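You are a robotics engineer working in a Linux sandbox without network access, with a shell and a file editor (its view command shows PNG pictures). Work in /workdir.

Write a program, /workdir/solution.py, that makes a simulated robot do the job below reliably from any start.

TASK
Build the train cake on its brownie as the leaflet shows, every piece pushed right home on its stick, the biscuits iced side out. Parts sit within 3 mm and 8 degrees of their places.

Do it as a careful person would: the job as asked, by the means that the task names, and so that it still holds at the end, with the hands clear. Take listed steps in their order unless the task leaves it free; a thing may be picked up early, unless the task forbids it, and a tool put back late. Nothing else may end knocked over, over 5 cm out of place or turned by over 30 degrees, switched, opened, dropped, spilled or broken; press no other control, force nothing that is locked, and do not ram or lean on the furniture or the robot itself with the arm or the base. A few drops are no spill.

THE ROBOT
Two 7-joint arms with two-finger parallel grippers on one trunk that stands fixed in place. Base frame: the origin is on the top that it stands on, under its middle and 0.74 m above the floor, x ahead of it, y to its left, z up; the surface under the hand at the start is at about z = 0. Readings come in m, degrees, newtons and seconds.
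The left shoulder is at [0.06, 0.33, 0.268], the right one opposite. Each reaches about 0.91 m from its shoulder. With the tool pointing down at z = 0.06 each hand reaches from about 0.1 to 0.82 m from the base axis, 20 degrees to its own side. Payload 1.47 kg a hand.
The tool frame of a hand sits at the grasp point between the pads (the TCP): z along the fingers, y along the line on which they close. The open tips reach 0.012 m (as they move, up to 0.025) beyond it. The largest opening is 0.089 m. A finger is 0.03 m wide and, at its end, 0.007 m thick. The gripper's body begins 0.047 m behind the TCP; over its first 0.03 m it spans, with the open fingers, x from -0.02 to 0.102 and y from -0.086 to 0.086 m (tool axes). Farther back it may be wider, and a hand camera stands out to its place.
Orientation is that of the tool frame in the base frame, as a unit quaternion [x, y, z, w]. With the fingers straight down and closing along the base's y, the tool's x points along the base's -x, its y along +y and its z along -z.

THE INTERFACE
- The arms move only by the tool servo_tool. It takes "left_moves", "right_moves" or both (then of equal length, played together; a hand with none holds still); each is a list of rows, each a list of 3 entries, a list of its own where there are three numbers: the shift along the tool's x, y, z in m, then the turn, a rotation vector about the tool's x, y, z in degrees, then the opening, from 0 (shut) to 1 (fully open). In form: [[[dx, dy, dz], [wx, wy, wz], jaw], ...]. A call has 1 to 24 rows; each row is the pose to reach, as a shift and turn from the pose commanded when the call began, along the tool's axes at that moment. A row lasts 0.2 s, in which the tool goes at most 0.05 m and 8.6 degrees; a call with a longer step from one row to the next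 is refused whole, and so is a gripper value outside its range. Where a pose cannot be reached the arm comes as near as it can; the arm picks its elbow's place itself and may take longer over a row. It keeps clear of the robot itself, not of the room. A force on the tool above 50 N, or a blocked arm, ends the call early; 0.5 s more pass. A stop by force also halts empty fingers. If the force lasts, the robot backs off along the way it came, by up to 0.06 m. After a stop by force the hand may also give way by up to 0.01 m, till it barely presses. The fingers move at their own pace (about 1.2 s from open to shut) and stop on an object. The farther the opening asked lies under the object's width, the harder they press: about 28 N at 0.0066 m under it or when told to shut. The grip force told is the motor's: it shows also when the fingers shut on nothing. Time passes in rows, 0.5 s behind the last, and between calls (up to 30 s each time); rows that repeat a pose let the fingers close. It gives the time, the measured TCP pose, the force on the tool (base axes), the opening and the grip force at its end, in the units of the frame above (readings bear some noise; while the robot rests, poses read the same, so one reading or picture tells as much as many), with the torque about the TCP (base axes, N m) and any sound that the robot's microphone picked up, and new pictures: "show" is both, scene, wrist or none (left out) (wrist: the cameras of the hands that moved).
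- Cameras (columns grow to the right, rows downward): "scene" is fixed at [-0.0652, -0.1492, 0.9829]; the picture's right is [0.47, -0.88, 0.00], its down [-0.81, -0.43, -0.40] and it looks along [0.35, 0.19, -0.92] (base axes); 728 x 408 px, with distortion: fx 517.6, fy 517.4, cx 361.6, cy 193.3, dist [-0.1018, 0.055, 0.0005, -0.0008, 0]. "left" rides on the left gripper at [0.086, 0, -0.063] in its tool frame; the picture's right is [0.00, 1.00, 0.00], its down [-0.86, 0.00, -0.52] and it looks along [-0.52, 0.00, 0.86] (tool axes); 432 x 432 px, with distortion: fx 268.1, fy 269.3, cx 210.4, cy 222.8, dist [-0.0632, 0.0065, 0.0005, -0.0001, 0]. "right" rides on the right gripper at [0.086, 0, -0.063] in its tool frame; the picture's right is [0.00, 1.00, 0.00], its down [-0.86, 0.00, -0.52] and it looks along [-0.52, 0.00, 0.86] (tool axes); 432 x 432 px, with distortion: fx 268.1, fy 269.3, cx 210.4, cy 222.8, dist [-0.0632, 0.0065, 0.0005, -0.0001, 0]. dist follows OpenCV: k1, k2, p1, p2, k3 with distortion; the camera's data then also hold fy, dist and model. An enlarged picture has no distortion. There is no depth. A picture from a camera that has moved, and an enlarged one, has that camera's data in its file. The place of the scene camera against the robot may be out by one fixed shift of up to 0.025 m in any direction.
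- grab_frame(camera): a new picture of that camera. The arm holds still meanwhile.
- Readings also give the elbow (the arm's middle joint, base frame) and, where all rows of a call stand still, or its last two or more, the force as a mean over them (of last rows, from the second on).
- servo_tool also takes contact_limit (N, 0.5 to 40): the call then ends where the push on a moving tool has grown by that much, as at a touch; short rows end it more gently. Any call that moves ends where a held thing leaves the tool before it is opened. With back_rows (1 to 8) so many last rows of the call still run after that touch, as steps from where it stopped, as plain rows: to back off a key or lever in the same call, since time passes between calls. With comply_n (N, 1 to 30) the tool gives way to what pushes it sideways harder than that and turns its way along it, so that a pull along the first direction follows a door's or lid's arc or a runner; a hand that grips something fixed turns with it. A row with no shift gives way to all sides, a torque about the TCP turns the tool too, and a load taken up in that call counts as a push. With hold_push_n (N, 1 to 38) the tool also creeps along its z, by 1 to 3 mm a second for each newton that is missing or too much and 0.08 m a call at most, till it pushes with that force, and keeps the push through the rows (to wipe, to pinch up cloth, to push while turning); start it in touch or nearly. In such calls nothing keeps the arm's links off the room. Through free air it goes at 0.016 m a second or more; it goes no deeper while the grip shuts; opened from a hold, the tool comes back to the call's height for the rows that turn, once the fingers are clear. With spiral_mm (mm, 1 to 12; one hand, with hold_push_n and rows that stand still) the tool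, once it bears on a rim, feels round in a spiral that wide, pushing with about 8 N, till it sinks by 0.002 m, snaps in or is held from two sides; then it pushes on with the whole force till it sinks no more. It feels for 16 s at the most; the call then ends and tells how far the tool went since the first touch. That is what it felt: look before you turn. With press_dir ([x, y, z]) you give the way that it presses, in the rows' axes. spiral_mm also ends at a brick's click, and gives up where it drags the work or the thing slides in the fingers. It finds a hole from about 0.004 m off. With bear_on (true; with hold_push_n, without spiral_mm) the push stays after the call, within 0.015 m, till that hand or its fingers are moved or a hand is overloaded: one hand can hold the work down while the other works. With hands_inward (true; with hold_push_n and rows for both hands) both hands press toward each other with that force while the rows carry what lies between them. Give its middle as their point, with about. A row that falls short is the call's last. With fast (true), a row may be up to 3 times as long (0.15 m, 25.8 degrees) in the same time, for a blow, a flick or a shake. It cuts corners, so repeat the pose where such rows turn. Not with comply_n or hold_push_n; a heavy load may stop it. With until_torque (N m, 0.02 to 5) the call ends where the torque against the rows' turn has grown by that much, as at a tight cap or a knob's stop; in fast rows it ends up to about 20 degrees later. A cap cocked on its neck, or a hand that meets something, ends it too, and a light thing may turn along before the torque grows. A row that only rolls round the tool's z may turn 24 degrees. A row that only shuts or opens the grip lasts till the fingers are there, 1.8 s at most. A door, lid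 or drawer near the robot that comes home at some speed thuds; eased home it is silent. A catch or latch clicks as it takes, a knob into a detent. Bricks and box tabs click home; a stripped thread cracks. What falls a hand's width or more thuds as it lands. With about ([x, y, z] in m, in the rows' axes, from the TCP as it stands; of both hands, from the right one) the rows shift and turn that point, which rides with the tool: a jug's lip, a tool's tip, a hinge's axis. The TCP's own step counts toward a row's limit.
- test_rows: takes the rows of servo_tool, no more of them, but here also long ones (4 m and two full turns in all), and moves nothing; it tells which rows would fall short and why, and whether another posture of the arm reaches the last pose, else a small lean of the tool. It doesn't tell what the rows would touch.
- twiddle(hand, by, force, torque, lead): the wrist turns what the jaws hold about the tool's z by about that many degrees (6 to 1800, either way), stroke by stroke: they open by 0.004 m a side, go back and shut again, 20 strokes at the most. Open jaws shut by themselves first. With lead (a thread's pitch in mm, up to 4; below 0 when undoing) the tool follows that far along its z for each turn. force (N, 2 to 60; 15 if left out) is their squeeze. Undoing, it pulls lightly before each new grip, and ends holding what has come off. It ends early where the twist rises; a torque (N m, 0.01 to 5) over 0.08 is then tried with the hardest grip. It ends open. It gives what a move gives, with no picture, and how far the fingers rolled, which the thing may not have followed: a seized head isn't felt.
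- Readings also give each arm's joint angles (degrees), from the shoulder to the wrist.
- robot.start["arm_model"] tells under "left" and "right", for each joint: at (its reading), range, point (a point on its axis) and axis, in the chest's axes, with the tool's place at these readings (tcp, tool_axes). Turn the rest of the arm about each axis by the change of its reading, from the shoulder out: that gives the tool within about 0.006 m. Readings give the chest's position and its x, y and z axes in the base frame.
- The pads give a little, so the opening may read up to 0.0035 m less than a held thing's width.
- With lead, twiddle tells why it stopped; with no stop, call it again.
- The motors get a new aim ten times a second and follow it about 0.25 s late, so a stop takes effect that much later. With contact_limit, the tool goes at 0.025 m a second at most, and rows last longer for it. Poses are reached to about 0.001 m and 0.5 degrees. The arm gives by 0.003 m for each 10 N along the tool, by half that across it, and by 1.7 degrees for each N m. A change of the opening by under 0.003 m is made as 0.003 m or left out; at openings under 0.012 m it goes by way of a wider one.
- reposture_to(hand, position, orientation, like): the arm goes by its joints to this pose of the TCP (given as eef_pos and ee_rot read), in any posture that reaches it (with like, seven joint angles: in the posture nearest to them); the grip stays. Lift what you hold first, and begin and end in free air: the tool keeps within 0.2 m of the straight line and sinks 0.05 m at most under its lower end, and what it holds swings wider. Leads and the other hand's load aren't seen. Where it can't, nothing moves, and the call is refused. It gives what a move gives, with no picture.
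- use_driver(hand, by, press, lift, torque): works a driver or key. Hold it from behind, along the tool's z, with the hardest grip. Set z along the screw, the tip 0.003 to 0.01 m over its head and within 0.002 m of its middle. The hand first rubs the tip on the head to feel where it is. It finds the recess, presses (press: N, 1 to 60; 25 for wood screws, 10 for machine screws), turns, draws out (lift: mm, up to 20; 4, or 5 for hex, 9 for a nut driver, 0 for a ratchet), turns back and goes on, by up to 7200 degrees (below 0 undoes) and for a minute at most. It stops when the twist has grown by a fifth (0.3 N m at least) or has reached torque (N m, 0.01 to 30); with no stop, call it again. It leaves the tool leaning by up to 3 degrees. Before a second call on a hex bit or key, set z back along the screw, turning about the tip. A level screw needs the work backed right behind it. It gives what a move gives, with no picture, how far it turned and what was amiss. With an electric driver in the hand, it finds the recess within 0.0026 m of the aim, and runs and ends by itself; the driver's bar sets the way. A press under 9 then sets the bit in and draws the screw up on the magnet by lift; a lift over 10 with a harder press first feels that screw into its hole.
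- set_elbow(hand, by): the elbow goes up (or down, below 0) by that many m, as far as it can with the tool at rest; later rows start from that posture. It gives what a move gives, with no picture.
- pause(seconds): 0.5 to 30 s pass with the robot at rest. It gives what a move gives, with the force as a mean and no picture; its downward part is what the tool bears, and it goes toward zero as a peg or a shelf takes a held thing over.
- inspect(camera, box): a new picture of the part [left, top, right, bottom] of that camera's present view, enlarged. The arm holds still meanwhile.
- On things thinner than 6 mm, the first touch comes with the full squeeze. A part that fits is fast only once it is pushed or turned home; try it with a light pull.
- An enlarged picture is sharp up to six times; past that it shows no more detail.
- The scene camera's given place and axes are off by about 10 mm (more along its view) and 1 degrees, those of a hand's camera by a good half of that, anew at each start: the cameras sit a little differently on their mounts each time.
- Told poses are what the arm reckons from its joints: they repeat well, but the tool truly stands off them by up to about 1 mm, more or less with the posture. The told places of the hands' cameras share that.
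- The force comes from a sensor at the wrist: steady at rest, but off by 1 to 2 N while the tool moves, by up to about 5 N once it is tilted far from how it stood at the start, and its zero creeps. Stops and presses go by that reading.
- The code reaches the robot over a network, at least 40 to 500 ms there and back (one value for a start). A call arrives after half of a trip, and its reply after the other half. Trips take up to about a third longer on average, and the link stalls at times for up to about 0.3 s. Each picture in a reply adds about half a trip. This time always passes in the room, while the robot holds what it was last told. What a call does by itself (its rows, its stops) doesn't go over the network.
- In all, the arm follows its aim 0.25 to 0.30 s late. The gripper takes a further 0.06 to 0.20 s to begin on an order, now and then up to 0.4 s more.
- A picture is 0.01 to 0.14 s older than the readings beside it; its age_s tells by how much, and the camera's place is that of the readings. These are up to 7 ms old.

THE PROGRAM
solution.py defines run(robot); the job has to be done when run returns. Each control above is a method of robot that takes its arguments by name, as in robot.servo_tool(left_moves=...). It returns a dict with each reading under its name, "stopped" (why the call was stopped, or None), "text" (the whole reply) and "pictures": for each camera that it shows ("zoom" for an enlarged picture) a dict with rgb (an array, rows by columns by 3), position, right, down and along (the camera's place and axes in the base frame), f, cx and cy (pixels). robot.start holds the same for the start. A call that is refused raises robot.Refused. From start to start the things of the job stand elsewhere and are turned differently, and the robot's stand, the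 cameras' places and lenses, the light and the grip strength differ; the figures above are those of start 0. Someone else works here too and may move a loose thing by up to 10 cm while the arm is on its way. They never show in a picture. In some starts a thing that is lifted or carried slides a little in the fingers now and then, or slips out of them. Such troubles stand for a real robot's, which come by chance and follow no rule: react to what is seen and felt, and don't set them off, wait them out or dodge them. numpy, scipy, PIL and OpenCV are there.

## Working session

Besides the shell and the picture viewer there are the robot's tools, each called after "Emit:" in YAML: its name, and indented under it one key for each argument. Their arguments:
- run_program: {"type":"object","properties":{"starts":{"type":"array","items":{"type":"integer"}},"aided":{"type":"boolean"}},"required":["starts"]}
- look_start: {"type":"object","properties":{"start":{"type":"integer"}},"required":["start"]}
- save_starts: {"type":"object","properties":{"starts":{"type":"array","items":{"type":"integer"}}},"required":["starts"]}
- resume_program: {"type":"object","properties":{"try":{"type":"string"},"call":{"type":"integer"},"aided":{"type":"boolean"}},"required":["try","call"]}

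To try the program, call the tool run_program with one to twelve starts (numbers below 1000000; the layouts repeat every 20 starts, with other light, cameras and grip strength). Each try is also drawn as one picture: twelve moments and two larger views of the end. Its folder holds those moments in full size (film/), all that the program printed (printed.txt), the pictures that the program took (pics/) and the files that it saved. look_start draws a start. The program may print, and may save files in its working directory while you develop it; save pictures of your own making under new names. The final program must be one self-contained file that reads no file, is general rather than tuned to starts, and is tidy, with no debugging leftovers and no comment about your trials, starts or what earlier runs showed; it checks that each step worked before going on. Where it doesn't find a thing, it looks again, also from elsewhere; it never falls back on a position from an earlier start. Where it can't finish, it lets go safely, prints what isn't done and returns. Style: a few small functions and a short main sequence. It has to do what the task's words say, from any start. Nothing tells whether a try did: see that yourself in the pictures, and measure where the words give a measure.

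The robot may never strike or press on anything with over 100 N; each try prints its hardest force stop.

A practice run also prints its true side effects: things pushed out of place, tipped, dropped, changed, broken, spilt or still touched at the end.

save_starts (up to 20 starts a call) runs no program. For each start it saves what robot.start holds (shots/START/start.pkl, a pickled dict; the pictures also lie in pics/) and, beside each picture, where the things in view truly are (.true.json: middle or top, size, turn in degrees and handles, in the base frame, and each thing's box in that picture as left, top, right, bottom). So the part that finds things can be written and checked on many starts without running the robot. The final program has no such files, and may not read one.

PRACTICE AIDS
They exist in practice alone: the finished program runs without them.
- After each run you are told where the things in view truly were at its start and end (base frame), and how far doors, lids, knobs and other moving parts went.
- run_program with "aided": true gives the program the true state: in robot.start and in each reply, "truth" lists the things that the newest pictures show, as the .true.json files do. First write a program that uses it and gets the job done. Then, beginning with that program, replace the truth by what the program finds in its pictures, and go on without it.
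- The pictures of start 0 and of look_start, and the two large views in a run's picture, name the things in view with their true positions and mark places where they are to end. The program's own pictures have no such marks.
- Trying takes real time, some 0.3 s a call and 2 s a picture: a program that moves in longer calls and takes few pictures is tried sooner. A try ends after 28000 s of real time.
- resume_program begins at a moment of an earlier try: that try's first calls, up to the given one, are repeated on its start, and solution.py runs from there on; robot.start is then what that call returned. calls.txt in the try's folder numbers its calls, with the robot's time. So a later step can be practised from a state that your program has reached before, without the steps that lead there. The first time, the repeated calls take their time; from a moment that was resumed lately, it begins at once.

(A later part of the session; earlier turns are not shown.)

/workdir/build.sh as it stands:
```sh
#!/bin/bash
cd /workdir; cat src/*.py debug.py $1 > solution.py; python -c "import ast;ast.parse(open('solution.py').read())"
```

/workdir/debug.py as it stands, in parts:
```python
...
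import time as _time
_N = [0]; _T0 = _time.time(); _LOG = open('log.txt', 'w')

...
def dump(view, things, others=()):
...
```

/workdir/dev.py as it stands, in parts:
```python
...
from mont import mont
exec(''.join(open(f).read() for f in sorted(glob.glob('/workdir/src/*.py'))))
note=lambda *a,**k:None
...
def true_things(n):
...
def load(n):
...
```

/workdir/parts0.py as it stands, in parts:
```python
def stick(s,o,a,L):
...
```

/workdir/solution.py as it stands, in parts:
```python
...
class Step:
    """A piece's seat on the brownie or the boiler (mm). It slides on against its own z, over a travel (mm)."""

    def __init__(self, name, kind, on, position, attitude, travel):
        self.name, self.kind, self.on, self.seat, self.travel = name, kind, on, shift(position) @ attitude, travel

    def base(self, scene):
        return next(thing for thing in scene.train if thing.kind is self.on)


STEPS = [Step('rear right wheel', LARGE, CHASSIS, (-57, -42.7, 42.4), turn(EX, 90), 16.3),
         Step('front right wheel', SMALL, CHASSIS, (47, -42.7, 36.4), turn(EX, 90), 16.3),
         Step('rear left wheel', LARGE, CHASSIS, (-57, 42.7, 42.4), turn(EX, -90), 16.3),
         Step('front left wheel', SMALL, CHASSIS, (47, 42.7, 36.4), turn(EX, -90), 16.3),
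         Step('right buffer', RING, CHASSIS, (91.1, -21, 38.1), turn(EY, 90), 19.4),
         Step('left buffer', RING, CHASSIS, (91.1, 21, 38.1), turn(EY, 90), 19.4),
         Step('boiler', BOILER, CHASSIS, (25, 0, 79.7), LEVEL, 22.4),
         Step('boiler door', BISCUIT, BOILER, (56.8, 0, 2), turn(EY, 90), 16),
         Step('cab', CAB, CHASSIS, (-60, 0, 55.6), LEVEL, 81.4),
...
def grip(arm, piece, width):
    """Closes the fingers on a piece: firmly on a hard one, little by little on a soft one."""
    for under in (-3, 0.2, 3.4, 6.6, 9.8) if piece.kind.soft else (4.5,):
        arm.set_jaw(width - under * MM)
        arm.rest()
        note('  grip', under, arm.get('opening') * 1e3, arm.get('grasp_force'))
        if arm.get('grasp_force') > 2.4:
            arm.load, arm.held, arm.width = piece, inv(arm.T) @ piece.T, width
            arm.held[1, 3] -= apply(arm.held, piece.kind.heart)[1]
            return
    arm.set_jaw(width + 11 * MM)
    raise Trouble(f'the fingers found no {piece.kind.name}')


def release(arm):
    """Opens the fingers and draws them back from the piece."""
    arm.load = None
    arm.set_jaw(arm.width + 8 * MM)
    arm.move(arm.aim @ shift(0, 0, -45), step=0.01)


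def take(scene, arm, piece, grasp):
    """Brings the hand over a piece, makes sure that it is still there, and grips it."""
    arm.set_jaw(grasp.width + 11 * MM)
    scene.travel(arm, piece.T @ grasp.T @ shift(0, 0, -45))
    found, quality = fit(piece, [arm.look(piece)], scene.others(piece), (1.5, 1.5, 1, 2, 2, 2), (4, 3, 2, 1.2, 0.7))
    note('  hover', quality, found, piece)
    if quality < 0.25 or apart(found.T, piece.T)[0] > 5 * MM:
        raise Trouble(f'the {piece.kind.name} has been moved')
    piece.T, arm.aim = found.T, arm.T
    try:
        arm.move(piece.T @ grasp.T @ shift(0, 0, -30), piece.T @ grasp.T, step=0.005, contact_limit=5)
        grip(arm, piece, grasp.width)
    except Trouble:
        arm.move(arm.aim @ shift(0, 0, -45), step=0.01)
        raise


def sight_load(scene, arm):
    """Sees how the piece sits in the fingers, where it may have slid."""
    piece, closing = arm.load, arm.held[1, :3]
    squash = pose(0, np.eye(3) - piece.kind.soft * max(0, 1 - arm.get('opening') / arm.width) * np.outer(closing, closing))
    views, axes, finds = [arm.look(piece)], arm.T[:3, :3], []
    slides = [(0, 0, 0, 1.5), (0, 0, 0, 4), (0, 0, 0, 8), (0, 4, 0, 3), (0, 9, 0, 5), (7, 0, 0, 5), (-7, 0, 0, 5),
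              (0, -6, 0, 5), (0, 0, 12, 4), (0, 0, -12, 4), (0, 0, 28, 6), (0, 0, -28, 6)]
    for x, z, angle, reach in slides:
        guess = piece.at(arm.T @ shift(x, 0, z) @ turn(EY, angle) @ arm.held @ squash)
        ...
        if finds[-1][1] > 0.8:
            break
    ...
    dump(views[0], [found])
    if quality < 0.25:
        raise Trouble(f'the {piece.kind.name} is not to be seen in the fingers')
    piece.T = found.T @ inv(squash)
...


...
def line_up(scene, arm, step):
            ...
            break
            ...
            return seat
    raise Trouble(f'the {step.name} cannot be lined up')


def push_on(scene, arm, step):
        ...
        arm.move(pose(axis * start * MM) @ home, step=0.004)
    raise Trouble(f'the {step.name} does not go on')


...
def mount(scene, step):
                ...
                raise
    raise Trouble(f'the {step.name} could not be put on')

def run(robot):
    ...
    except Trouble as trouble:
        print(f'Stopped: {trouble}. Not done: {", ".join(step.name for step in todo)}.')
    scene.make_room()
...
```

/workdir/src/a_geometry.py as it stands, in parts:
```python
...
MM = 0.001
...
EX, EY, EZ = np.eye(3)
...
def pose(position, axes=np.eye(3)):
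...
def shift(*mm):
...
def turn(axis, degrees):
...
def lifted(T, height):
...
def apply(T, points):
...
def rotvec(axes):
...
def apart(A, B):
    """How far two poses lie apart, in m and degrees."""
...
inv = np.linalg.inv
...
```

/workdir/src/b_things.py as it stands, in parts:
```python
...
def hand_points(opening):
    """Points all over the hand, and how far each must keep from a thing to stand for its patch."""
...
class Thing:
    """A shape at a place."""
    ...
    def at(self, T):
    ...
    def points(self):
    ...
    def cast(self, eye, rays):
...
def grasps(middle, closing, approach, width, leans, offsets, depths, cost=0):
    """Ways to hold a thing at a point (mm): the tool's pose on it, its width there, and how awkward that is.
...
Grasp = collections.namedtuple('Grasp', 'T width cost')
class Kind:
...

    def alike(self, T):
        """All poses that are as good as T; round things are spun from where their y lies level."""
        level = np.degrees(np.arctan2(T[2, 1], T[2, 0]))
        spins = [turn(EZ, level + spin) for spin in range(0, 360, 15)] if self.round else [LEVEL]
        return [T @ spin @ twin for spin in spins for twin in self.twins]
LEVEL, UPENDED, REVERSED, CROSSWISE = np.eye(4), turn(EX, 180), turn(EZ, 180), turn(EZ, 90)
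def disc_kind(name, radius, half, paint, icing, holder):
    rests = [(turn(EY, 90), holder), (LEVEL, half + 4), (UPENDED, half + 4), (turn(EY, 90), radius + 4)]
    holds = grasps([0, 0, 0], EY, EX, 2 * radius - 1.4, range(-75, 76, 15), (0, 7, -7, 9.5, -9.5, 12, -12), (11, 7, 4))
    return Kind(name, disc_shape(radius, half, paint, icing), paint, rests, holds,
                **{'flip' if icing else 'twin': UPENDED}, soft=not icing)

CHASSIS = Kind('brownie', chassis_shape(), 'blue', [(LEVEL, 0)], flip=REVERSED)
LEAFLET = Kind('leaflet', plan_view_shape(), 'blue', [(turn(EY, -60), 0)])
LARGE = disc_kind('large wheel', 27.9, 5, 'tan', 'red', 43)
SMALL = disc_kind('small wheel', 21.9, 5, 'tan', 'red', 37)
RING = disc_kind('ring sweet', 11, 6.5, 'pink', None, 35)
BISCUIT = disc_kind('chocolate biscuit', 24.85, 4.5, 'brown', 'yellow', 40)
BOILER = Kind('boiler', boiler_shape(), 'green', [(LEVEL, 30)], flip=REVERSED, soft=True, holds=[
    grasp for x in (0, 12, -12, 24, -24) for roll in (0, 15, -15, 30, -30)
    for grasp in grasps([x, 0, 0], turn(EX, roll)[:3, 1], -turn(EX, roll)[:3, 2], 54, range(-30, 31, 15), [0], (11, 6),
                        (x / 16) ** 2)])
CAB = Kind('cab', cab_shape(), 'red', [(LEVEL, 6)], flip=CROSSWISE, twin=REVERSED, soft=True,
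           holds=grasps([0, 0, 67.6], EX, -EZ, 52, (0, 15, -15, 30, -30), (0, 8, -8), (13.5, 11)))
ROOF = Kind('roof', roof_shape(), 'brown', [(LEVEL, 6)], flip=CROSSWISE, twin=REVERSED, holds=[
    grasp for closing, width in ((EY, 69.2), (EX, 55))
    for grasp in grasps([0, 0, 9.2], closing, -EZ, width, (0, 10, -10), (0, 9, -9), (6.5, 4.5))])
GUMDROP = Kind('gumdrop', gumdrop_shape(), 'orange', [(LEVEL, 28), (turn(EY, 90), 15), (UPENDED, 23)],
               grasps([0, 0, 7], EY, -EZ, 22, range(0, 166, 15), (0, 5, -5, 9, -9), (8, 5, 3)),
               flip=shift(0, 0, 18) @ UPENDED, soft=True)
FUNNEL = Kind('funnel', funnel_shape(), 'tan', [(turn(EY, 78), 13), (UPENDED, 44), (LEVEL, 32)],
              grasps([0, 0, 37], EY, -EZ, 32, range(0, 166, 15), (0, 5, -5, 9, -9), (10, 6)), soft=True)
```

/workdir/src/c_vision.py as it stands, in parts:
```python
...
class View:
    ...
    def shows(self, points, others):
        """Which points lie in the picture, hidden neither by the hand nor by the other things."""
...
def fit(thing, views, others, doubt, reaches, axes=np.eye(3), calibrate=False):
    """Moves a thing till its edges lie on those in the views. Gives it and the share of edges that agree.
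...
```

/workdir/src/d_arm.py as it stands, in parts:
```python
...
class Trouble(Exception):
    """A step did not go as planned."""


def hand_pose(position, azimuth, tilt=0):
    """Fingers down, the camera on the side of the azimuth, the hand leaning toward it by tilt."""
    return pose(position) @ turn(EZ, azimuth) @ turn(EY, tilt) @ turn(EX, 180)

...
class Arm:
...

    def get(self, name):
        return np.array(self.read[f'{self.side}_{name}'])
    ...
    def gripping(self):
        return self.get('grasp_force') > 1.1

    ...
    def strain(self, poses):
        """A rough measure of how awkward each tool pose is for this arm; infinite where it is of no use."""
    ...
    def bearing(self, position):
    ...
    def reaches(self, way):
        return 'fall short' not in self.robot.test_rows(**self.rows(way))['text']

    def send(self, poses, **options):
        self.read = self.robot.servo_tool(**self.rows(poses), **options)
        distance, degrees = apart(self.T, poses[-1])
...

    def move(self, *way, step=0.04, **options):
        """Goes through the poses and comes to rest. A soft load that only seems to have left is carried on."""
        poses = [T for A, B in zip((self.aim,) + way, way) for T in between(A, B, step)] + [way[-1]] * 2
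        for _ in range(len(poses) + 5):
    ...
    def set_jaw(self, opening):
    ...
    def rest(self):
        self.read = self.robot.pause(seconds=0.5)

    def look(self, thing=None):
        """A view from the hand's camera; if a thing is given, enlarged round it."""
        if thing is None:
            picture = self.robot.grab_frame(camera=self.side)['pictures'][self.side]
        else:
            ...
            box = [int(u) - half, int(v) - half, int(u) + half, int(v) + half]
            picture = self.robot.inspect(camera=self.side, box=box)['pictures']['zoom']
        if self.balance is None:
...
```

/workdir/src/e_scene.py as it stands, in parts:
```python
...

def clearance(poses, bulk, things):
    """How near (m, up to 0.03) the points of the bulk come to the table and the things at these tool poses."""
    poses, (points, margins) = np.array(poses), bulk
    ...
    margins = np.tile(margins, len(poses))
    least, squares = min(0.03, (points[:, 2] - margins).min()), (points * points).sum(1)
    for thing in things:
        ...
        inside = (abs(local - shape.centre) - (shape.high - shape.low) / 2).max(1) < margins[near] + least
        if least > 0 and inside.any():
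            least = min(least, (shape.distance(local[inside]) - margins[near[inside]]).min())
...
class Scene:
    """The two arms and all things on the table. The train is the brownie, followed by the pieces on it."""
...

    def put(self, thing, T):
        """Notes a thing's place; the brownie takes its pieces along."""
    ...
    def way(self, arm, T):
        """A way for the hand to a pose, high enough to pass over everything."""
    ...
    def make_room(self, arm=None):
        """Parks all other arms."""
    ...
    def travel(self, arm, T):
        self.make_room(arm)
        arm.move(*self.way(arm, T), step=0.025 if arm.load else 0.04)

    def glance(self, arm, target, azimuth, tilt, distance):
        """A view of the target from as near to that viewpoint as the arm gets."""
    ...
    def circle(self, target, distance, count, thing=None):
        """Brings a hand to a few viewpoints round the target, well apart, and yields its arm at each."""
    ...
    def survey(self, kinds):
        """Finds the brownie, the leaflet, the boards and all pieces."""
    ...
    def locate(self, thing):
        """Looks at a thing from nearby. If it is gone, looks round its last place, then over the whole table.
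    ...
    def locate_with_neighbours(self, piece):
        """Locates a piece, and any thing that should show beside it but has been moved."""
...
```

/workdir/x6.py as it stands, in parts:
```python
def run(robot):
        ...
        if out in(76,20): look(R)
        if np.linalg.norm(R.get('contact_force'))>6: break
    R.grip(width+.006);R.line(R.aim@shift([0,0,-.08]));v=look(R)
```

View /workdir/v/m.jpg

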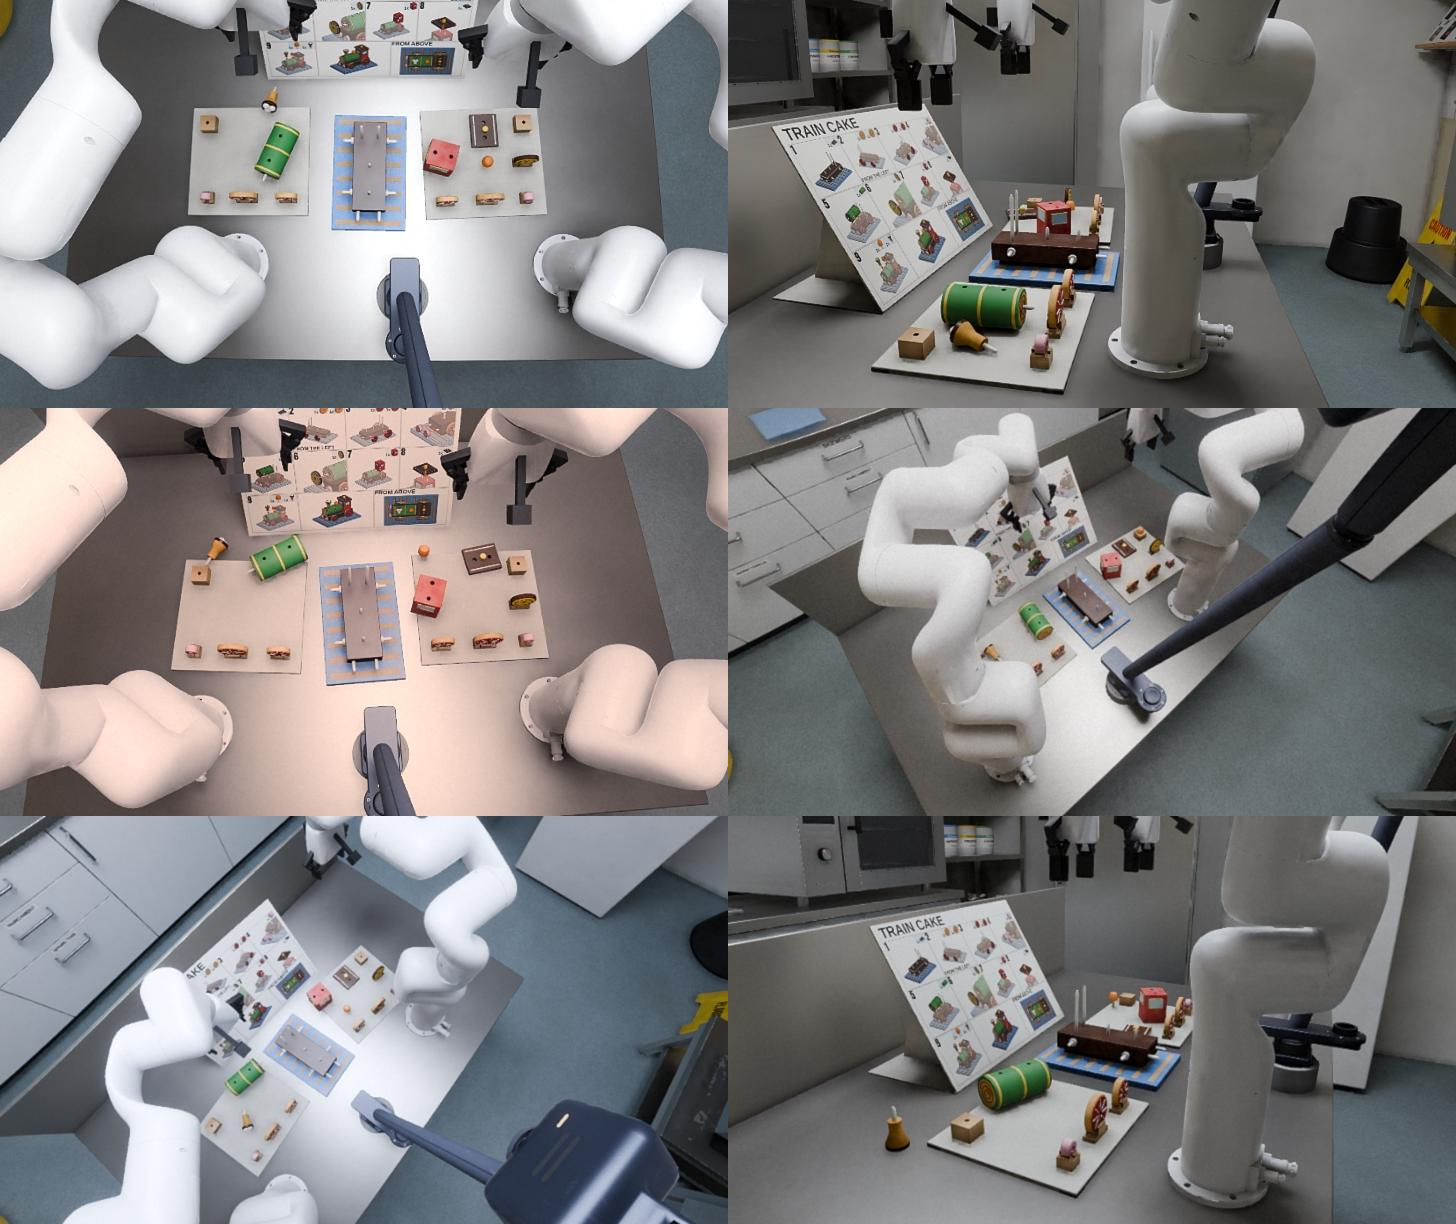

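```bash
cd /workdir && cp -r src v/src_ctx4_a && cat > src/f_plan.py <<'E'
# ---------------------------------------------------------------- choosing how to hold a piece

Plan = collections.namedtuple('Plan', 'arm grasp places')


class Stop:
    """Where a piece is taken or left: poses that are equally good, and the straight way out along an axis.

    The fingers open there by gap (mm). A piece that is in the hand already has its grasp, and is allowed some slack.
    """

    def __init__(self, scene, piece, places, gap, axis=EZ, travel=0):
        holder = scene.holder(piece)
        self.arms, self.slack = ([holder], 2 * MM) if holder else (scene.arms, 0)
        self.grasps = [Grasp(inv(holder.held), holder.width, 0)] if holder else piece.kind.grasps
        self.piece, self.places, self.obstacles = piece, np.array(places), scene.others(piece)
        self.gap, self.axis, self.travel = gap * MM, axis, travel * MM
        self.poses = self.places @ np.array([grasp.T for grasp in self.grasps])[:, None]
        self.crowds = np.full(self.poses.shape[:2], -1.0)

    def path(self, T):
        """The tool's poses: clear of the stick with the piece, clear of the piece without it, and at the place."""
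        return pose(self.axis * (self.travel + 5 * MM)) @ T, T @ shift(0, 0, -45), T

    def crowding(self, g, p):
        """A cost for how near the hand comes to other things on its ways in and out; infinite if it touches."""
        out, back, T = self.path(self.poses[g, p])
        width = self.grasps[g].width
        empty, shut = hand_points(width + self.gap), hand_points(width - 6 * MM * self.piece.kind.soft)
        sliding = [T @ shift(0, 0, -mm) for mm in (9, 18, 30)]
        if not self.slack and clearance([T] + sliding, empty, [self.piece.at(self.places[p])], enough=MM) <= 0:
            return np.inf
        least = np.inf
        for bulk, poses in ((empty, [T]), (shut, [T]), (empty, sliding + [lifted(back, h) for h in (0, 0.04, 0.1)]),
                            (shut, [lifted(out, h) for h in (0, 0.012, 0.03, 0.06, 0.11)])):
            least = min(least, clearance(poses, bulk, self.obstacles, enough=8 * MM, fatal=-self.slack))
            if least < -self.slack:
                return np.inf
        return 3 * np.exp(-least / (1.5 * MM))


def choose(scene, *stops):
    """The easiest arm and grasp that serve at all stops, with the piece's place at each; None if there is none."""
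    arms, grasps_ = stops[0].arms, stops[0].grasps
    base, reached, strains = np.array([grasp.cost for grasp in grasps_]), set(), None
    for _ in range(7000):
        strains = strains or [np.array([arm.strain(stop.poses) for arm in arms]) for stop in stops]
        costs = [strain + np.maximum(stop.crowds, 0) for strain, stop in zip(strains, stops)]
        totals = base + sum(cost.min(2) for cost in costs)
        a, g = np.unravel_index(totals.argmin(), totals.shape)
        if totals[a, g] == np.inf:
            break
        picks = [(stop, cost[a, g].argmin()) for stop, cost in zip(stops, costs)]
        unseen = [(stop, p) for stop, p in picks if stop.crowds[g, p] < 0]
        untried = [(stop, p) for stop, p in picks if (a, g, stop, p) not in reached]
        if unseen:
            stop, p = unseen[-1]
            stop.crowds[g, p] = stop.crowding(g, p)
        elif untried:
            stop, p = untried[-1]
            out, back, T = stop.path(stop.poses[g, p])
            if scene.reaches(arms[a], lifted(out, 0.03), out, back, T):
                reached.add((a, g, stop, p))
            else:
                note('  refused', arms[a].side, T)
                strains = None
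        else:
            note('plan', arms[a].side, totals[a, g], 'grasp', base[g], 'strain', [s[a, g, p] for s, (_, p) in zip(strains, picks)],
                 'crowd', [stop.crowds[g, p] for stop, p in picks], 'checks', _, *[stop.poses[g, p] for stop, p in picks])
            return Plan(arms[a], grasps_[g], [stop.places[p] for stop, p in picks])
    note('no plan', len(stops), _)
    return None


def taking(scene, piece):
    return Stop(scene, piece, piece.kind.alike(piece.T), 11)


def seating(scene, piece, step, short=0):
    """The piece on its stick, so many mm short of its seat."""
    seat = step.base(scene).T @ step.seat @ shift(0, 0, short)
    return Stop(scene, piece, piece.kind.alike(seat), 8, seat[:3, 2], step.travel - short)


def roomy_spots(scene, piece):
    """Three level spots, on the boards or the bare table, with much room round them."""
    def room(free):
        return cv2.distanceTransform(np.pad(free, 1).astype(np.uint8), cv2.DIST_L2, 5)[1:-1, 1:-1] * step

    step, eye, spots = 5 * MM, np.array([0.35, 0, 50]), []
    floor = np.stack(np.meshgrid(np.arange(0.2, 0.56, step), np.arange(-0.52, 0.52, step), [0]), -1)[:, :, 0]
    depths = [thing.cast(eye, floor.reshape(-1, 3) - eye)[0] for thing in scene.others(piece)]
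    heights = np.maximum(1 - np.min(depths, axis=0), 0).reshape(floor.shape[:2]) * eye[2]
    floor[..., 2] = (heights > 4 * MM) * 8 * MM
    level = np.maximum(room(heights < 4 * MM), room(abs(heights - 8 * MM) < 3 * MM)) > piece.shape.radius
    merit = level * np.minimum(room(heights < 11 * MM), 0.09) - 0.06 * np.linalg.norm(floor - piece.centre, axis=2)
    for _ in range(3):
        spots.append(floor.reshape(-1, 3)[merit.argmax()])
        merit[np.linalg.norm(floor - spots[-1], axis=2) < 0.05] = -1
    return spots


def laying(scene, piece, rests):
    """The piece at rest in one of these ways, at a roomy spot."""
    rests = [pose([0, 0, -piece.at(rest).points[:, 2].min()] - piece.at(rest).centre * [1, 1, 0]) @ rest for rest in rests]
    places = [T for spot in roomy_spots(scene, piece) for yaw in range(0, 360, 45) for rest in rests
              for T in piece.kind.alike(pose(spot) @ turn(EZ, yaw) @ rest, 180)]
    return Stop(scene, piece, places, 8, EZ, 5)


E
cat > src/g_job.py <<'E'
# ---------------------------------------------------------------- taking and leaving a piece

def grip(arm, piece, width):
    """Closes the fingers on a piece: firmly on a hard one, little by little on a soft one."""
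    for under in (-3, 0.2, 3.4, 6.6, 9.8) if piece.kind.soft else (4.5,):
        arm.set_jaw(width - under * MM)
        arm.rest()
        note('  grip', under, arm.get('opening') * 1e3, arm.get('grasp_force'))
        if arm.get('grasp_force') > 2.4:
            arm.load, arm.held, arm.width = piece, inv(arm.T) @ piece.T, width
            arm.held[1, 3] -= apply(arm.held, piece.kind.heart)[1]
            return
    arm.set_jaw(width + 11 * MM)
    raise Trouble(f'the fingers found no {piece.kind.name}')


def release(arm):
    """Opens the fingers and draws them back from the piece."""
    arm.load = None
    arm.set_jaw(arm.width + 8 * MM)
    arm.move(arm.aim @ shift(0, 0, -45), step=0.01)


def come_down(scene, arm, T, thing):
    """Brings the hand to a pose near a thing, unless the thing is seen from above to have been moved."""
    *way, _ = scene.way(arm, T)
    if apart(arm.aim, T)[0] > 0.06:
        scene.make_room(arm)
        arm.move(*way)
        view, others = arm.look(thing), scene.others(thing)
        found, quality = fit(thing, [view], others, (1.5, 1.5, 1, 1, 1, 2), (4, 3, 2, 1.2, 0.7))
        note('  above', quality, found, thing, view.shows(thing.points, others).mean())
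        if view.shows(thing.points, others).mean() > 0.4 and (quality < 0.25 or apart(found.T, thing.T)[0] > 5 * MM):
            dump(view, [found], others)
            raise Moved(f'the {thing.kind.name} has been moved')
        arm.move(T, step=0.02)
    else:
        scene.travel(arm, T)


def take(scene, arm, piece, grasp):
    """Brings the hand over a piece, makes sure that it is still there, and grips it."""
    arm.set_jaw(grasp.width + 11 * MM)
    come_down(scene, arm, piece.T @ grasp.T @ shift(0, 0, -45), piece)
    view = arm.look(piece)
    found, quality = fit(piece, [view], scene.others(piece), (1.5, 1.5, 1, 2, 2, 2), (4, 3, 2, 1.2, 0.7))
    note('  hover', quality, found, piece)
    dump(view, [found], scene.others(piece))
    if quality < 0.25 or apart(found.T, piece.T)[0] > 5 * MM:
        raise Moved(f'the {piece.kind.name} has been moved')
    piece.T, arm.aim = found.T, arm.T
    try:
        arm.move(piece.T @ grasp.T @ shift(0, 0, -30), piece.T @ grasp.T, step=0.005, contact_limit=5)
        grip(arm, piece, grasp.width)
    except Trouble:
        arm.move(arm.aim @ shift(0, 0, -45), step=0.01)
        raise


def sight_load(scene, arm):
    """Sees how the piece sits in the fingers, where it may have slid."""
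    piece, closing = arm.load, arm.held[1, :3]
    squash = pose(0, np.eye(3) - piece.kind.soft * max(0, 1 - arm.get('opening') / arm.width) * np.outer(closing, closing))
    views, axes, finds = [arm.look(piece)], arm.T[:3, :3], []
    slides = [(0, 0, 0, 1.5), (0, 0, 0, 4), (0, 0, 0, 8), (0, 4, 0, 3), (0, 9, 0, 5), (7, 0, 0, 5), (-7, 0, 0, 5),
              (0, -6, 0, 5), (0, 0, 12, 4), (0, 0, -12, 4), (0, 0, 28, 6), (0, 0, -28, 6)]
    for x, z, angle, reach in slides:
        pads = arm.T @ shift(0, 0, 18)
        guess = piece.at(pads @ shift(x, 0, z) @ turn(EY, angle) @ inv(pads) @ arm.T @ arm.held @ squash)
        finds.append(fit(guess, views, scene.others(), (3, 0.5, 3, 2, 8, 2), np.geomspace(reach, 0.5, 6), axes))
        if finds[-1][1] > 0.8:
            break
    found, quality = max(finds, key=lambda find: find[1])
    note('  in hand', quality, len(finds), Thing(piece.shape, inv(arm.T) @ found.T @ inv(squash)), piece.at(arm.held), arm.get('grasp_force'))
    dump(views[0], [found])
    if quality < 0.25 or not arm.gripping:
        raise Trouble(f'the {piece.kind.name} is not to be seen in the fingers')
    piece.T = found.T @ inv(squash)
    arm.held = inv(arm.T) @ piece.T


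def pick_up(scene, piece, plan):
    piece.T = plan.places[0]
    take(scene, plan.arm, piece, plan.grasp)
    plan.arm.move(lifted(plan.arm.aim, 0.035), step=0.005)
    sight_load(scene, plan.arm)


def feel_along(arm, home, axis, start, end, limit):
    """Slides the load along the axis from start to end, in mm before the tool pose home, till it meets limit (N).

    It gives way to what pushes it sideways. Returns how far out it stopped.
    """
    arm.rest()
    idle, give, out = arm.get('contact_force'), np.zeros(3), start
    while out > end:
        out = max(end, out - (1 if out < 4.5 else 2 if start - out < 11 or out < 10 else min(8, out - 8)))
        arm.move(pose(axis * out * MM + give) @ home)
        force = arm.get('contact_force') - idle
        push = force @ axis
        sideways = force - push * axis
        give += sideways * 0.25 * MM * (np.linalg.norm(sideways) > 1)
        note('    out', out, 'push', push, 'side', sideways, 'g', arm.get('grasp_force'), (arm.T - arm.aim)[:3, 3] * 1e3)
        if push > limit:
            break
    note('  felt to', out)
    return out


def lay_down(scene, arm):
    """Lays the load down where there is room, if possible in the way from which it is best taken."""
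    piece = arm.load
    plan = choose(scene, laying(scene, piece, piece.kind.rests[:1])) or choose(scene, laying(scene, piece, piece.kind.rests))
    if plan:
        home = plan.places[0] @ inv(arm.held)
    else:
        spot = roomy_spots(scene, piece)[0]
        home = hand_pose(0, np.degrees(rotvec(arm.bearing(spot)[:3, :3])[2]))
        home = pose(spot - [0, 0, apply(home, arm.bulk()[0])[:, 2].min()]) @ home
    scene.travel(arm, lifted(home, 0.04))
    arm.move(lifted(home, 0.012), step=0.005, contact_limit=5)
    feel_along(arm, home, EZ, 12, -6, 1.2)
    release(arm)


def free_hands(scene):
    """After trouble: lays down what a hand still holds, and notes where a lost piece will have fallen."""
    for arm in scene.arms:
        if arm.load and arm.gripping:
            with contextlib.suppress(Trouble):
                lay_down(scene, arm)
        if arm.load and not arm.gripping:
            arm.load.T = pose(arm.load.centre * [1, 1, 0]) @ arm.load.kind.rests[0]
            release(arm)


# ---------------------------------------------------------------- the job

HOME = 1.3  # how far (mm) a piece may seem to stand off its seat


class Step:
    """A piece's seat on the brownie or the boiler (mm). It slides on against its own z, over a travel (mm)."""

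    def __init__(self, name, kind, on, position, attitude, travel):
        self.name, self.kind, self.on, self.seat, self.travel = name, kind, on, shift(position) @ attitude, travel
        self.push = 4 if attitude[2, 2] > 0.5 else 2
        self.shorts = (0, min(travel / 2, 10))

    def base(self, scene):
        return next(thing for thing in scene.train if thing.kind is self.on)


STEPS = [Step('front right wheel', SMALL, CHASSIS, (47, -42.7, 36.4), turn(EX, 90), 16.3),
         Step('rear right wheel', LARGE, CHASSIS, (-57, -42.7, 42.4), turn(EX, 90), 16.3),
         Step('front left wheel', SMALL, CHASSIS, (47, 42.7, 36.4), turn(EX, -90), 16.3),
         Step('rear left wheel', LARGE, CHASSIS, (-57, 42.7, 42.4), turn(EX, -90), 16.3),
         Step('right buffer', RING, CHASSIS, (91.1, -21, 38.1), turn(EY, 90), 19.4),
         Step('left buffer', RING, CHASSIS, (91.1, 21, 38.1), turn(EY, 90), 19.4),
         Step('boiler', BOILER, CHASSIS, (25, 0, 79.7), LEVEL, 22.4),
         Step('boiler door', BISCUIT, BOILER, (56.8, 0, 2), turn(EY, 90), 16),
         Step('cab', CAB, CHASSIS, (-60, 0, 55.6), LEVEL, 81.4),
         Step('roof', ROOF, CHASSIS, (-60, 0, 123.8), LEVEL, 13.5),
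         Step('dome', GUMDROP, BOILER, (-27, 0, 27), LEVEL, 20),
         Step('funnel', FUNNEL, BOILER, (27, 0, 27), LEVEL, 20)]


def sight_base(scene, base, views):
    """Corrects the place of the brownie or the boiler from views of it; tells whether it is still there."""
    doubt = (2, 2, 0.7, 0.2, 0.2, 1.5) if base.kind is CHASSIS else (1.5, 1.5, 1, 3, 1, 1.5)
    found, quality = fit(base, views, scene.others(base), doubt, (5, 3, 2, 1.2, 0.7), base.T[:3, :3])
    note('  base', quality, found, base)
    dump(views[0], [found], scene.others(base))
    if quality > 0.35:
        scene.put(base, found.T)
    return quality > 0.35


def line_up(scene, arm, step):
    """Brings the load before the tip of its stick. Gives the piece's seat, and how far short (mm) the hand must stop."""
    base = step.base(scene)
    for _ in range(5):
        for short in step.shorts:
            stop = seating(scene, arm.load, step, short)
            if plan := choose(scene, stop):
                break
        else:
            break
        place = inv(base.T) @ plan.places[0]
        planned = stop.path(base.T @ place @ inv(arm.held))[0]
        try:
            come_down(scene, arm, lifted(planned, 0.03), scene.train[0])
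            sight_load(scene, arm)
            if not sight_base(scene, base, [arm.look(base)]):
                raise Moved(f'the {base.kind.name} has been moved')
        except Moved:
            scene.locate(scene.train[0])
            continue
        before = stop.path(base.T @ place @ inv(arm.held))[0]
        distance, degrees = apart(before, planned)
        if distance < 6 * MM and degrees < 6:
            arm.aim = arm.T
            arm.move(lifted(before, 0.03), before, step=0.005, contact_limit=5)
            return pose(-stop.axis * short * MM) @ base.T @ place, short
    raise Trouble(f'the {step.name} cannot be lined up')


def push_on(scene, arm, step):
    """Puts the load on its stick, and lets go of it once it is as far on as the hand can bring it."""
    base, piece, start = step.base(scene), arm.load, step.travel + 5
    for _ in range(3):
        seat, short = line_up(scene, arm, step)
        seat = inv(base.T) @ seat
        sight_load(scene, arm)
        sight_base(scene, base, [arm.look(base)])
        home, axis, arm.aim = base.T @ seat @ inv(arm.held), (base.T @ step.seat)[:3, 2], arm.T
        arm.move(pose(axis * start * MM) @ home)
        if feel_along(arm, home, axis, start, short or -3, step.push) < step.travel - 7:
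            scene.loose.remove(piece)
            scene.train.append(piece)
            return release(arm)
        arm.move(pose(axis * start * MM) @ home, step=0.004)
    raise Trouble(f'the {step.name} does not go on')


def push_home(scene, piece, step, gap):
    """Grips a piece that stands off its seat by gap (mm) anew, and pushes it home."""
    plan = choose(scene, seating(scene, piece, step))
    if plan is None:
        raise Trouble(f'the {step.name} cannot be reached')
    axis = (step.base(scene).T @ step.seat)[:3, 2]
    piece.T = pose(axis * gap * MM) @ plan.places[0]
    take(scene, plan.arm, piece, plan.grasp)
    try:
        feel_along(plan.arm, pose(-axis * gap * MM) @ plan.arm.aim, axis, gap, -3, step.push)
    finally:
        release(plan.arm)


def standing_off(scene, piece, step, views):
    """How far (mm) the views show a piece to stand off its seat; infinite if they don't show it on its stick."""
    seat, others, finds = step.base(scene).T @ step.seat, scene.others(piece), []
    place = min(piece.kind.alike(seat), key=lambda T: apart(T, piece.T)[1])
    for gap, reach in ((0, 1.5), (0, 4), (4, 4), (8, 4), (12, 4)):
        guess = piece.at(pose(seat[:3, 2] * gap * MM) @ place)
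        finds.append(fit(guess, views, others, (0.7, 0.7, 4, 3, 3, 2), np.geomspace(reach, 0.6, 5), seat[:3, :3]))
        if finds[-1][1] > 0.75:
            break
    found, quality = max(finds, key=lambda find: find[1])
    note('  seated', step.name, quality, len(finds), inv(place) @ found.T)
    dump(views[0], [found], others)
    if quality < 0.35:
        return np.inf
    piece.T = found.T
    return (inv(seat) @ found.T)[2, 3] / MM


def check_seat(scene, piece, step):
    """How far (mm) a piece stands off its seat: seen from where a hand is, and from better places if in doubt."""
    base, arm = step.base(scene), min(scene.arms, key=lambda arm: apart(arm.T, piece.T)[0])
    sight_base(scene, base, [arm.look(base)])
    gap = standing_off(scene, piece, step, [arm.look(piece)])
    if gap > HOME:
        wide, close = zip(*[(arm.look(base), arm.look(piece)) for arm in scene.circle(piece.centre, 0.25, 2, piece)])
        if not sight_base(scene, base, wide):
            scene.locate(scene.train[0])
            raise Trouble('the brownie has been moved')
        gap = standing_off(scene, piece, step, close)
    return gap


def move_aside(scene, piece, start):
    """Lays a piece down at a roomy spot, if a hand can take it; tells whether it could."""
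    for rests in (piece.kind.rests[:1], piece.kind.rests[1:]):
        if rests and (plan := choose(scene, start, laying(scene, piece, rests))):
            pick_up(scene, piece, plan)
            lay_down(scene, plan.arm)
            return True
    return False


def bring(scene, piece, step):
    """Puts a piece on its stick. Where no grasp serves for that, it lays the piece, or what is in the way, elsewhere."""
    scene.locate_with_neighbours(piece)
    start, end = taking(scene, piece), seating(scene, piece, step)
    if plan := choose(scene, start, end) or choose(scene, start, seating(scene, piece, step, step.shorts[1])):
        pick_up(scene, piece, plan)
        return push_on(scene, plan.arm, step)
    seat_free = choose(scene, end)
    if not (seat_free and move_aside(scene, piece, start)):
        crowded = piece.centre if seat_free else end.places[0, :3, 3]
        neighbour = min(set(scene.loose) - {piece}, key=lambda thing: thing.distance(crowded[None])[0], default=piece)
        scene.locate(neighbour)
        move_aside(scene, neighbour, taking(scene, neighbour))


def mount(scene, piece, step):
    """Works on a step till its piece is seen to be home."""
    for _ in range(8):
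        try:
            if piece in scene.loose:
                bring(scene, piece, step)
            if piece in scene.train:
                gap = check_seat(scene, piece, step)
                if gap <= HOME:
                    return
                if gap < np.inf:
                    push_home(scene, piece, step, gap)
                else:
                    scene.train.remove(piece)
                    scene.loose.append(piece)
        except Trouble as trouble:
            note('TROUBLE', trouble)
            free_hands(scene)
    raise Trouble(f'the {step.name} could not be put on')


def allot(scene):
    """The piece for each step: of two alike, the nearer one."""
    pieces = {}
    for step in STEPS:
        spare = [piece for piece in scene.loose if piece.kind is step.kind and piece not in pieces.values()]
        pieces[step] = min(spare, key=lambda piece: apart(piece.T, scene.train[0].T @ step.seat)[0])
    return pieces


def unseated(scene, pieces):
    """Looks at the train from both sides; gives the steps whose pieces do not seem to be home."""
    brownie = scene.train[0]
    views = [scene.glance(arm, brownie.centre, azimuth, 25, 0.3) for arm in scene.arms for azimuth in (40, 110)]
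    sight_base(scene, brownie, views)
    return [step for step, piece in pieces.items() if standing_off(scene, piece, step, views) > 2]


def run(robot):
    scene, todo = Scene(robot), list(STEPS)
    try:
        scene.survey([step.kind for step in STEPS])
        pieces = allot(scene)
        for final in (False, True):
            while todo:
                note('=====', todo[0].name, scene.arms[0].read['time'], scene.arms[1].read['time'])
                mount(scene, pieces[todo[0]], todo[0])
                todo.pop(0)
            todo = [] if final else unseated(scene, pieces)
    except Trouble as trouble:
        print(f'Stopped: {trouble}. Not done: {", ".join(step.name for step in todo)}.')
    with contextlib.suppress(Trouble):
        free_hands(scene)
        scene.make_room()


E
python - <<'E'
def sub(f,*pairs):
    p='/workdir/src/'+f;s=open(p).read()
    for a,b in pairs:
        assert a in s,(f,a)
        s=s.replace(a,b)
    open(p,'w').write(s)
sub('b_things.py',
 ("def alike(self, T):","def alike(self, T, step=15):"),("for spin in range(0, 360, 15)]","for spin in range(0, 360, step)]"),
 ("UPENDED}, soft=not icing)","UPENDED})"),
 ("rests = [(turn(EY, 90), holder), (LEVEL, half + 4), (UPENDED, half + 4), (turn(EY, 90), radius + 4)]","rests = [(turn(EY, 90), holder), (LEVEL, half + 4), (UPENDED, half + 4), (turn(EY, 90), radius + 4)]"),
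 ("[(LEVEL, 28), (turn(EY, 90), 15), (UPENDED, 23)]","[(turn(EY, 93), 15), (LEVEL, 28), (UPENDED, 23)]"))
sub('d_arm.py',
 ('''    """A step did not go as planned."""
''','''    """A step did not go as planned."""


class Moved(Trouble):
    """A thing is no longer where it was seen."""
'''),
 ("def move(self, *way, step=0.04, **options):","def move(self, *way, step=None, **options):"),
 ("        poses = [T for A, B in zip((self.aim,)","        step = step or (0.025 if self.load else 0.04)\n        poses = [T for A, B in zip((self.aim,)"),
 ("    def get(self, name):",'''    def call(self, control, **arguments):
        try:
            return getattr(self.robot, control)(**arguments)
        except self.robot.Refused as refusal:
            raise Trouble(str(refusal))

    def get(self, name):'''),
 ("self.robot.test_rows(**","self.call('test_rows', **"),("self.robot.servo_tool(**","self.call('servo_tool', **"),
 ("self.robot.pause(","self.call('pause', "),("self.robot.grab_frame(","self.call('grab_frame', "),("self.robot.inspect(","self.call('inspect', "))
sub('e_scene.py',
 ("def clearance(poses, bulk, things):","def clearance(poses, bulk, things, enough=0.03, fatal=0):"),
 ('"""How near (m, up to 0.03) the points of the bulk come to the table and the things at these tool poses."""','"""How near (m, between fatal and enough) the bulk comes to the table and the things at these tool poses."""'),
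 ("min(0.03, (points[:, 2]","min(enough, (points[:, 2]"),("if least > 0 and inside.any():","if least > fatal and inside.any():"),
 ("arm.move(*self.way(arm, T), step=0.025 if arm.load else 0.04)","arm.move(*self.way(arm, T))"),
 ("    def put(self, thing, T):",'''    def holder(self, piece):
        return next((arm for arm in self.arms if arm.load is piece), None)

    def put(self, thing, T):'''))
E
cat > t10.py <<'E'
from dev import *
import dev,os
os.chdir('v');exec(open('../debug.py').read().replace("open('log.txt', 'w')","sys.stdout"),dev.__dict__)
class R:
    start=pickle.load(open('/workdir/shots/0/start.pkl','rb'))
for n in map(int,sys.argv[1:]):
    sc=Scene(R);sc.reaches=lambda *a:True
    TT=true_things(n);sc.train=[t for t in TT if t.kind is CHASSIS];sc.fixed+=[t for t in TT if t.kind in(None,LEAFLET)];sc.loose=[t for t in TT if t.kind not in(None,LEAFLET,CHASSIS)]
    print('LAYOUT',n)
    for st in STEPS:
        seat=st.base(sc).T@st.seat;c=[t for t in sc.loose if t.kind is st.kind]
        if not c: continue
        p=min(c,key=lambda t:apart(t.T,seat)[0]);print('%-18s'%st.name,end='');a=taking(sc,p)
        if not (choose(sc,a,seating(sc,p,st)) or choose(sc,a,seating(sc,p,st,st.shorts[1])) or choose(sc,a,laying(sc,p,p.kind.rests[:1]))): print('NO PLAN')
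        p.T=seat;sc.loose.remove(p);sc.train.append(p)
E
export OMP_NUM_THREADS=1 OPENBLAS_NUM_THREADS=1; ./build.sh; python t10.py 5 11 7 2>&1 | cut -c1-200
```

```text
LAYOUT 5
front right wheel    0 plan left 1.46 grasp 0.81 strain [0.0 0.1] crowd [0.0 0.5] checks 36 <[244.6 135.0 49.2] az 6 lean 0 to -42> <[274.9 49.0 48.6] az -91 lean 0 to -136>
rear right wheel     3 plan right 4.95 grasp 2.21 strain [1.4 0.7] crowd [0.0 0.6] checks 529 <[235.6 219.0 60.4] az -174 lean 0 to -42> <[374.4 47.3 59.2] az 89 lean 15 to 179>
front left wheel     3 plan right 1.43 grasp 0.81 strain [0.0 0.1] crowd [0.0 0.5] checks 33 <[235.5 -180.0 49.2] az 0 lean 0 to -48> <[273.1 -55.4 48.6] az 89 lean 0 to 44>
rear left wheel      5 plan left 5.06 grasp 2.21 strain [1.5 0.7] crowd [0.0 0.6] checks 502 <[235.5 -260.5 59.8] az -180 lean 15 to 90> <[372.6 -57.1 59.2] az -91 lean 15 to 179>
right buffer        11 plan left 5.86 grasp 3.47 strain [0.6 0.1] crowd [0.9 0.8] checks 1496 <[224.6 293.4 55.2] az 6 lean 15 to -84> <[218.3 18.8 59.0] az -1 lean 0 to -49>
left buffer         16 plan right 5.39 grasp 3.47 strain [0.3 0.8] crowd [0.1 0.8] checks 1246 <[257.0 -345.0 55.9] az 0 lean 0 to -48> <[217.5 -23.2 59.0] az 179 lean 0 to -49>
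boiler              16 plan left 1.56 grasp 0.00 strain [0.0 1.3] crowd [0.2 0.0] checks 6 <[295.1 243.8 42.9] az -76 lean 0 to -180> <[296.0 -3.6 90.1] az 179 lean 0 to -180>
boiler door         17 plan right 4.73 grasp 2.07 strain [0.0 0.2] crowd [0.0 2.5] checks 372 <[308.0 -345.0 51.4] az 0 lean 0 to -48> <[227.2 -2.4 93.1] az -1 lean 0 to -49>
cab                 17 plan right 1.06 grasp 0.00 strain [0.2 0.3] crowd [0.0 0.5] checks 10 <[328.0 -184.0 83.9] az 116 lean 0 to -180> <[381.0 -5.0 131.5] az 89 lean 0 to -180>
roof                18 plan right 1.62 grasp 0.70 strain [0.3 0.3] crowd [0.3 0.0] checks 72 <[439.0 -151.0 30.7] az 103 lean 0 to -180> <[381.0 -5.0 146.5] az -1 lean 0 to -180>
dome                24 no plan 2 2073
  30 no plan 2 1697
  31 plan right 1.63 grasp 0.76 strain [0.4 0.1] crowd [0.2 0.2] checks 218 <[509.8 -356.8 30.7] az 24 lean 3 to 24> <[367.5 -237.5 39.0] az 45 lean 3 to 45>
funnel              32 plan left 7.35 grasp 0.66 strain [2.4 3.3] crowd [1.0 0.0] checks 175 <[375.7 127.0 41.0] az -24 lean 34 to -24> <[257.6 8.8 147.4] az -46 lean 45 to 134>
LAYOUT 11
front right wheel   33 plan left 2.21 grasp 0.81 strain [0.4 0.0] crowd [0.5 0.5] checks 65 <[185.5 226.8 48.8] az 0 lean 15 to -90> <[203.9 117.0 48.6] az -91 lean 0 to -136>
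rear right wheel    36 plan left 8.48 grasp 2.77 strain [2.1 1.7] crowd [0.2 1.8] checks 819 <[183.0 307.8 55.4] az 0 lean 30 to -90> <[315.1 117.6 54.8] az -91 lean 30 to -1>
front left wheel    37 plan right 1.49 grasp 0.81 strain [0.1 0.1] crowd [0.0 0.5] checks 47 <[179.5 -90.5 49.2] az 3 lean 0 to -45> <[202.1 12.6 48.6] az 89 lean 0 to 44>
rear left wheel     39 plan left 4.18 grasp 2.21 strain [0.8 0.5] crowd [0.0 0.6] checks 451 <[183.5 -175.5 60.4] az -177 lean 0 to -45> <[301.6 10.9 59.2] az -91 lean 15 to 179>
right buffer        44 plan left 6.24 grasp 3.47 strain [0.6 0.5] crowd [0.9 0.8] checks 1398 <[207.0 400.4 55.2] az 0 lean 15 to 90> <[147.3 86.8 59.0] az 179 lean 0 to -49>
left buffer         50 plan right 6.04 grasp 3.47 strain [0.4 0.5] crowd [0.9 0.8] checks 1608 <[207.7 -249.0 55.2] az 3 lean 15 to 93> <[146.5 44.8 59.0] az 179 lean 0 to -49>
boiler              50 plan right 2.10 grasp 0.00 strain [1.3 0.8] crowd [0.0 0.0] checks 28 <[289.4 251.9 42.9] az 157 lean 0 to -180> <[225.0 64.4 90.1] az 179 lean 0 to -180>
boiler door         52 plan right 4.83 grasp 2.07 strain [0.0 0.3] crowd [0.0 2.5] checks 470 <[259.0 -251.6 51.4] az 3 lean 0 to -45> <[156.2 65.6 93.1] az -1 lean 0 to -49>
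cab                 52 plan right 0.99 grasp 0.00 strain [0.1 0.4] crowd [0.0 0.5] checks 18 <[272.0 -78.0 83.9] az 74 lean 0 to -180> <[310.0 63.0 131.5] az 89 lean 0 to -180>
roof                53 plan right 1.51 grasp 0.00 strain [0.1 0.4] crowd [1.0 0.0] checks 70 <[338.0 -173.0 28.7] az 93 lean 0 to -180> <[310.0 63.0 144.5] az -1 lean 0 to -180>
dome                56 plan right 1.89 grasp 0.70 strain [0.0 0.3] crowd [0.0 0.8] checks 751 <[268.0 -174.0 54.9] az 30 lean 0 to -180> <[252.0 64.0 133.6] az -1 lean 0 to -180>
funnel              56 plan left 5.03 grasp 0.76 strain [0.8 3.3] crowd [0.1 0.0] checks 44 <[384.0 272.4 42.4] az -5 lean 22 to 175> <[209.9 76.4 153.1] az 44 lean 45 to 44>
LAYOUT 7
front right wheel   57 plan left 2.20 grasp 0.81 strain [0.4 0.1] crowd [0.5 0.5] checks 71 <[220.4 231.2 48.8] az -2 lean 15 to -92> <[271.9 117.0 48.6] az -91 lean 0 to -136>
rear right wheel    60 plan left 8.04 grasp 2.77 strain [1.5 1.9] crowd [0.1 1.8] checks 836 <[220.8 312.2 55.4] az -2 lean 30 to -92> <[383.1 117.6 54.8] az -91 lean 30 to -1>
front left wheel    60 plan right 1.56 grasp 0.81 strain [0.1 0.2] crowd [0.0 0.5] checks 41 <[237.5 -98.0 49.2] az 0 lean 0 to -48> <[270.1 12.6 48.6] az 89 lean 0 to 44>
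rear left wheel     62 plan left 4.52 grasp 2.21 strain [1.1 0.6] crowd [0.0 0.6] checks 475 <[238.5 -183.0 60.4] az -180 lean 0 to -48> <[369.6 10.9 59.2] az -91 lean 15 to 179>
right buffer        67 plan left 5.53 grasp 3.47 strain [0.2 1.0] crowd [0.1 0.8] checks 1276 <[248.0 398.6 55.9] az -2 lean 0 to -50> <[215.3 86.8 59.0] az 179 lean 0 to -49>
left buffer         72 plan right 5.10 grasp 3.47 strain [0.0 0.7] crowd [0.1 0.8] checks 1258 <[260.0 -263.0 55.9] az 0 lean 0 to -48> <[214.5 44.8 59.0] az 179 lean 0 to -49>
boiler              72 plan left 1.06 grasp 0.00 strain [0.6 0.4] crowd [0.0 0.0] checks 9 <[391.0 270.9 42.6] az 68 lean 15 to -112> <[290.3 64.5 89.8] az -1 lean 15 to 179>
boiler door         76 plan right 7.93 grasp 2.77 strain [1.5 0.3] crowd [0.9 2.5] checks 1085 <[311.0 -269.7 53.3] az 0 lean 30 to -90> <[224.2 65.6 97.1] az -1 lean 0 to -49>
cab                 76 plan right 1.23 grasp 0.00 strain [0.2 0.5] crowd [0.0 0.5] checks 12 <[313.0 -186.0 83.9] az -59 lean 0 to -180> <[378.0 63.0 131.5] az 89 lean 0 to -180>
roof                77 plan left 1.62 grasp 0.70 strain [0.4 0.2] crowd [0.3 0.0] checks 86 <[311.0 -72.0 30.7] az 7 lean 0 to -180> <[378.0 63.0 146.5] az -1 lean 0 to -180>
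dome                80 plan right 2.11 grasp 0.70 strain [0.2 0.4] crowd [0.0 0.8] checks 618 <[424.0 -225.0 54.9] az 54 lean 0 to -180> <[320.0 64.0 133.6] az -1 lean 0 to -180>
funnel              80 no plan 2 0
  80 no plan 2 0
  81 no plan 2 1003
NO PLAN
```

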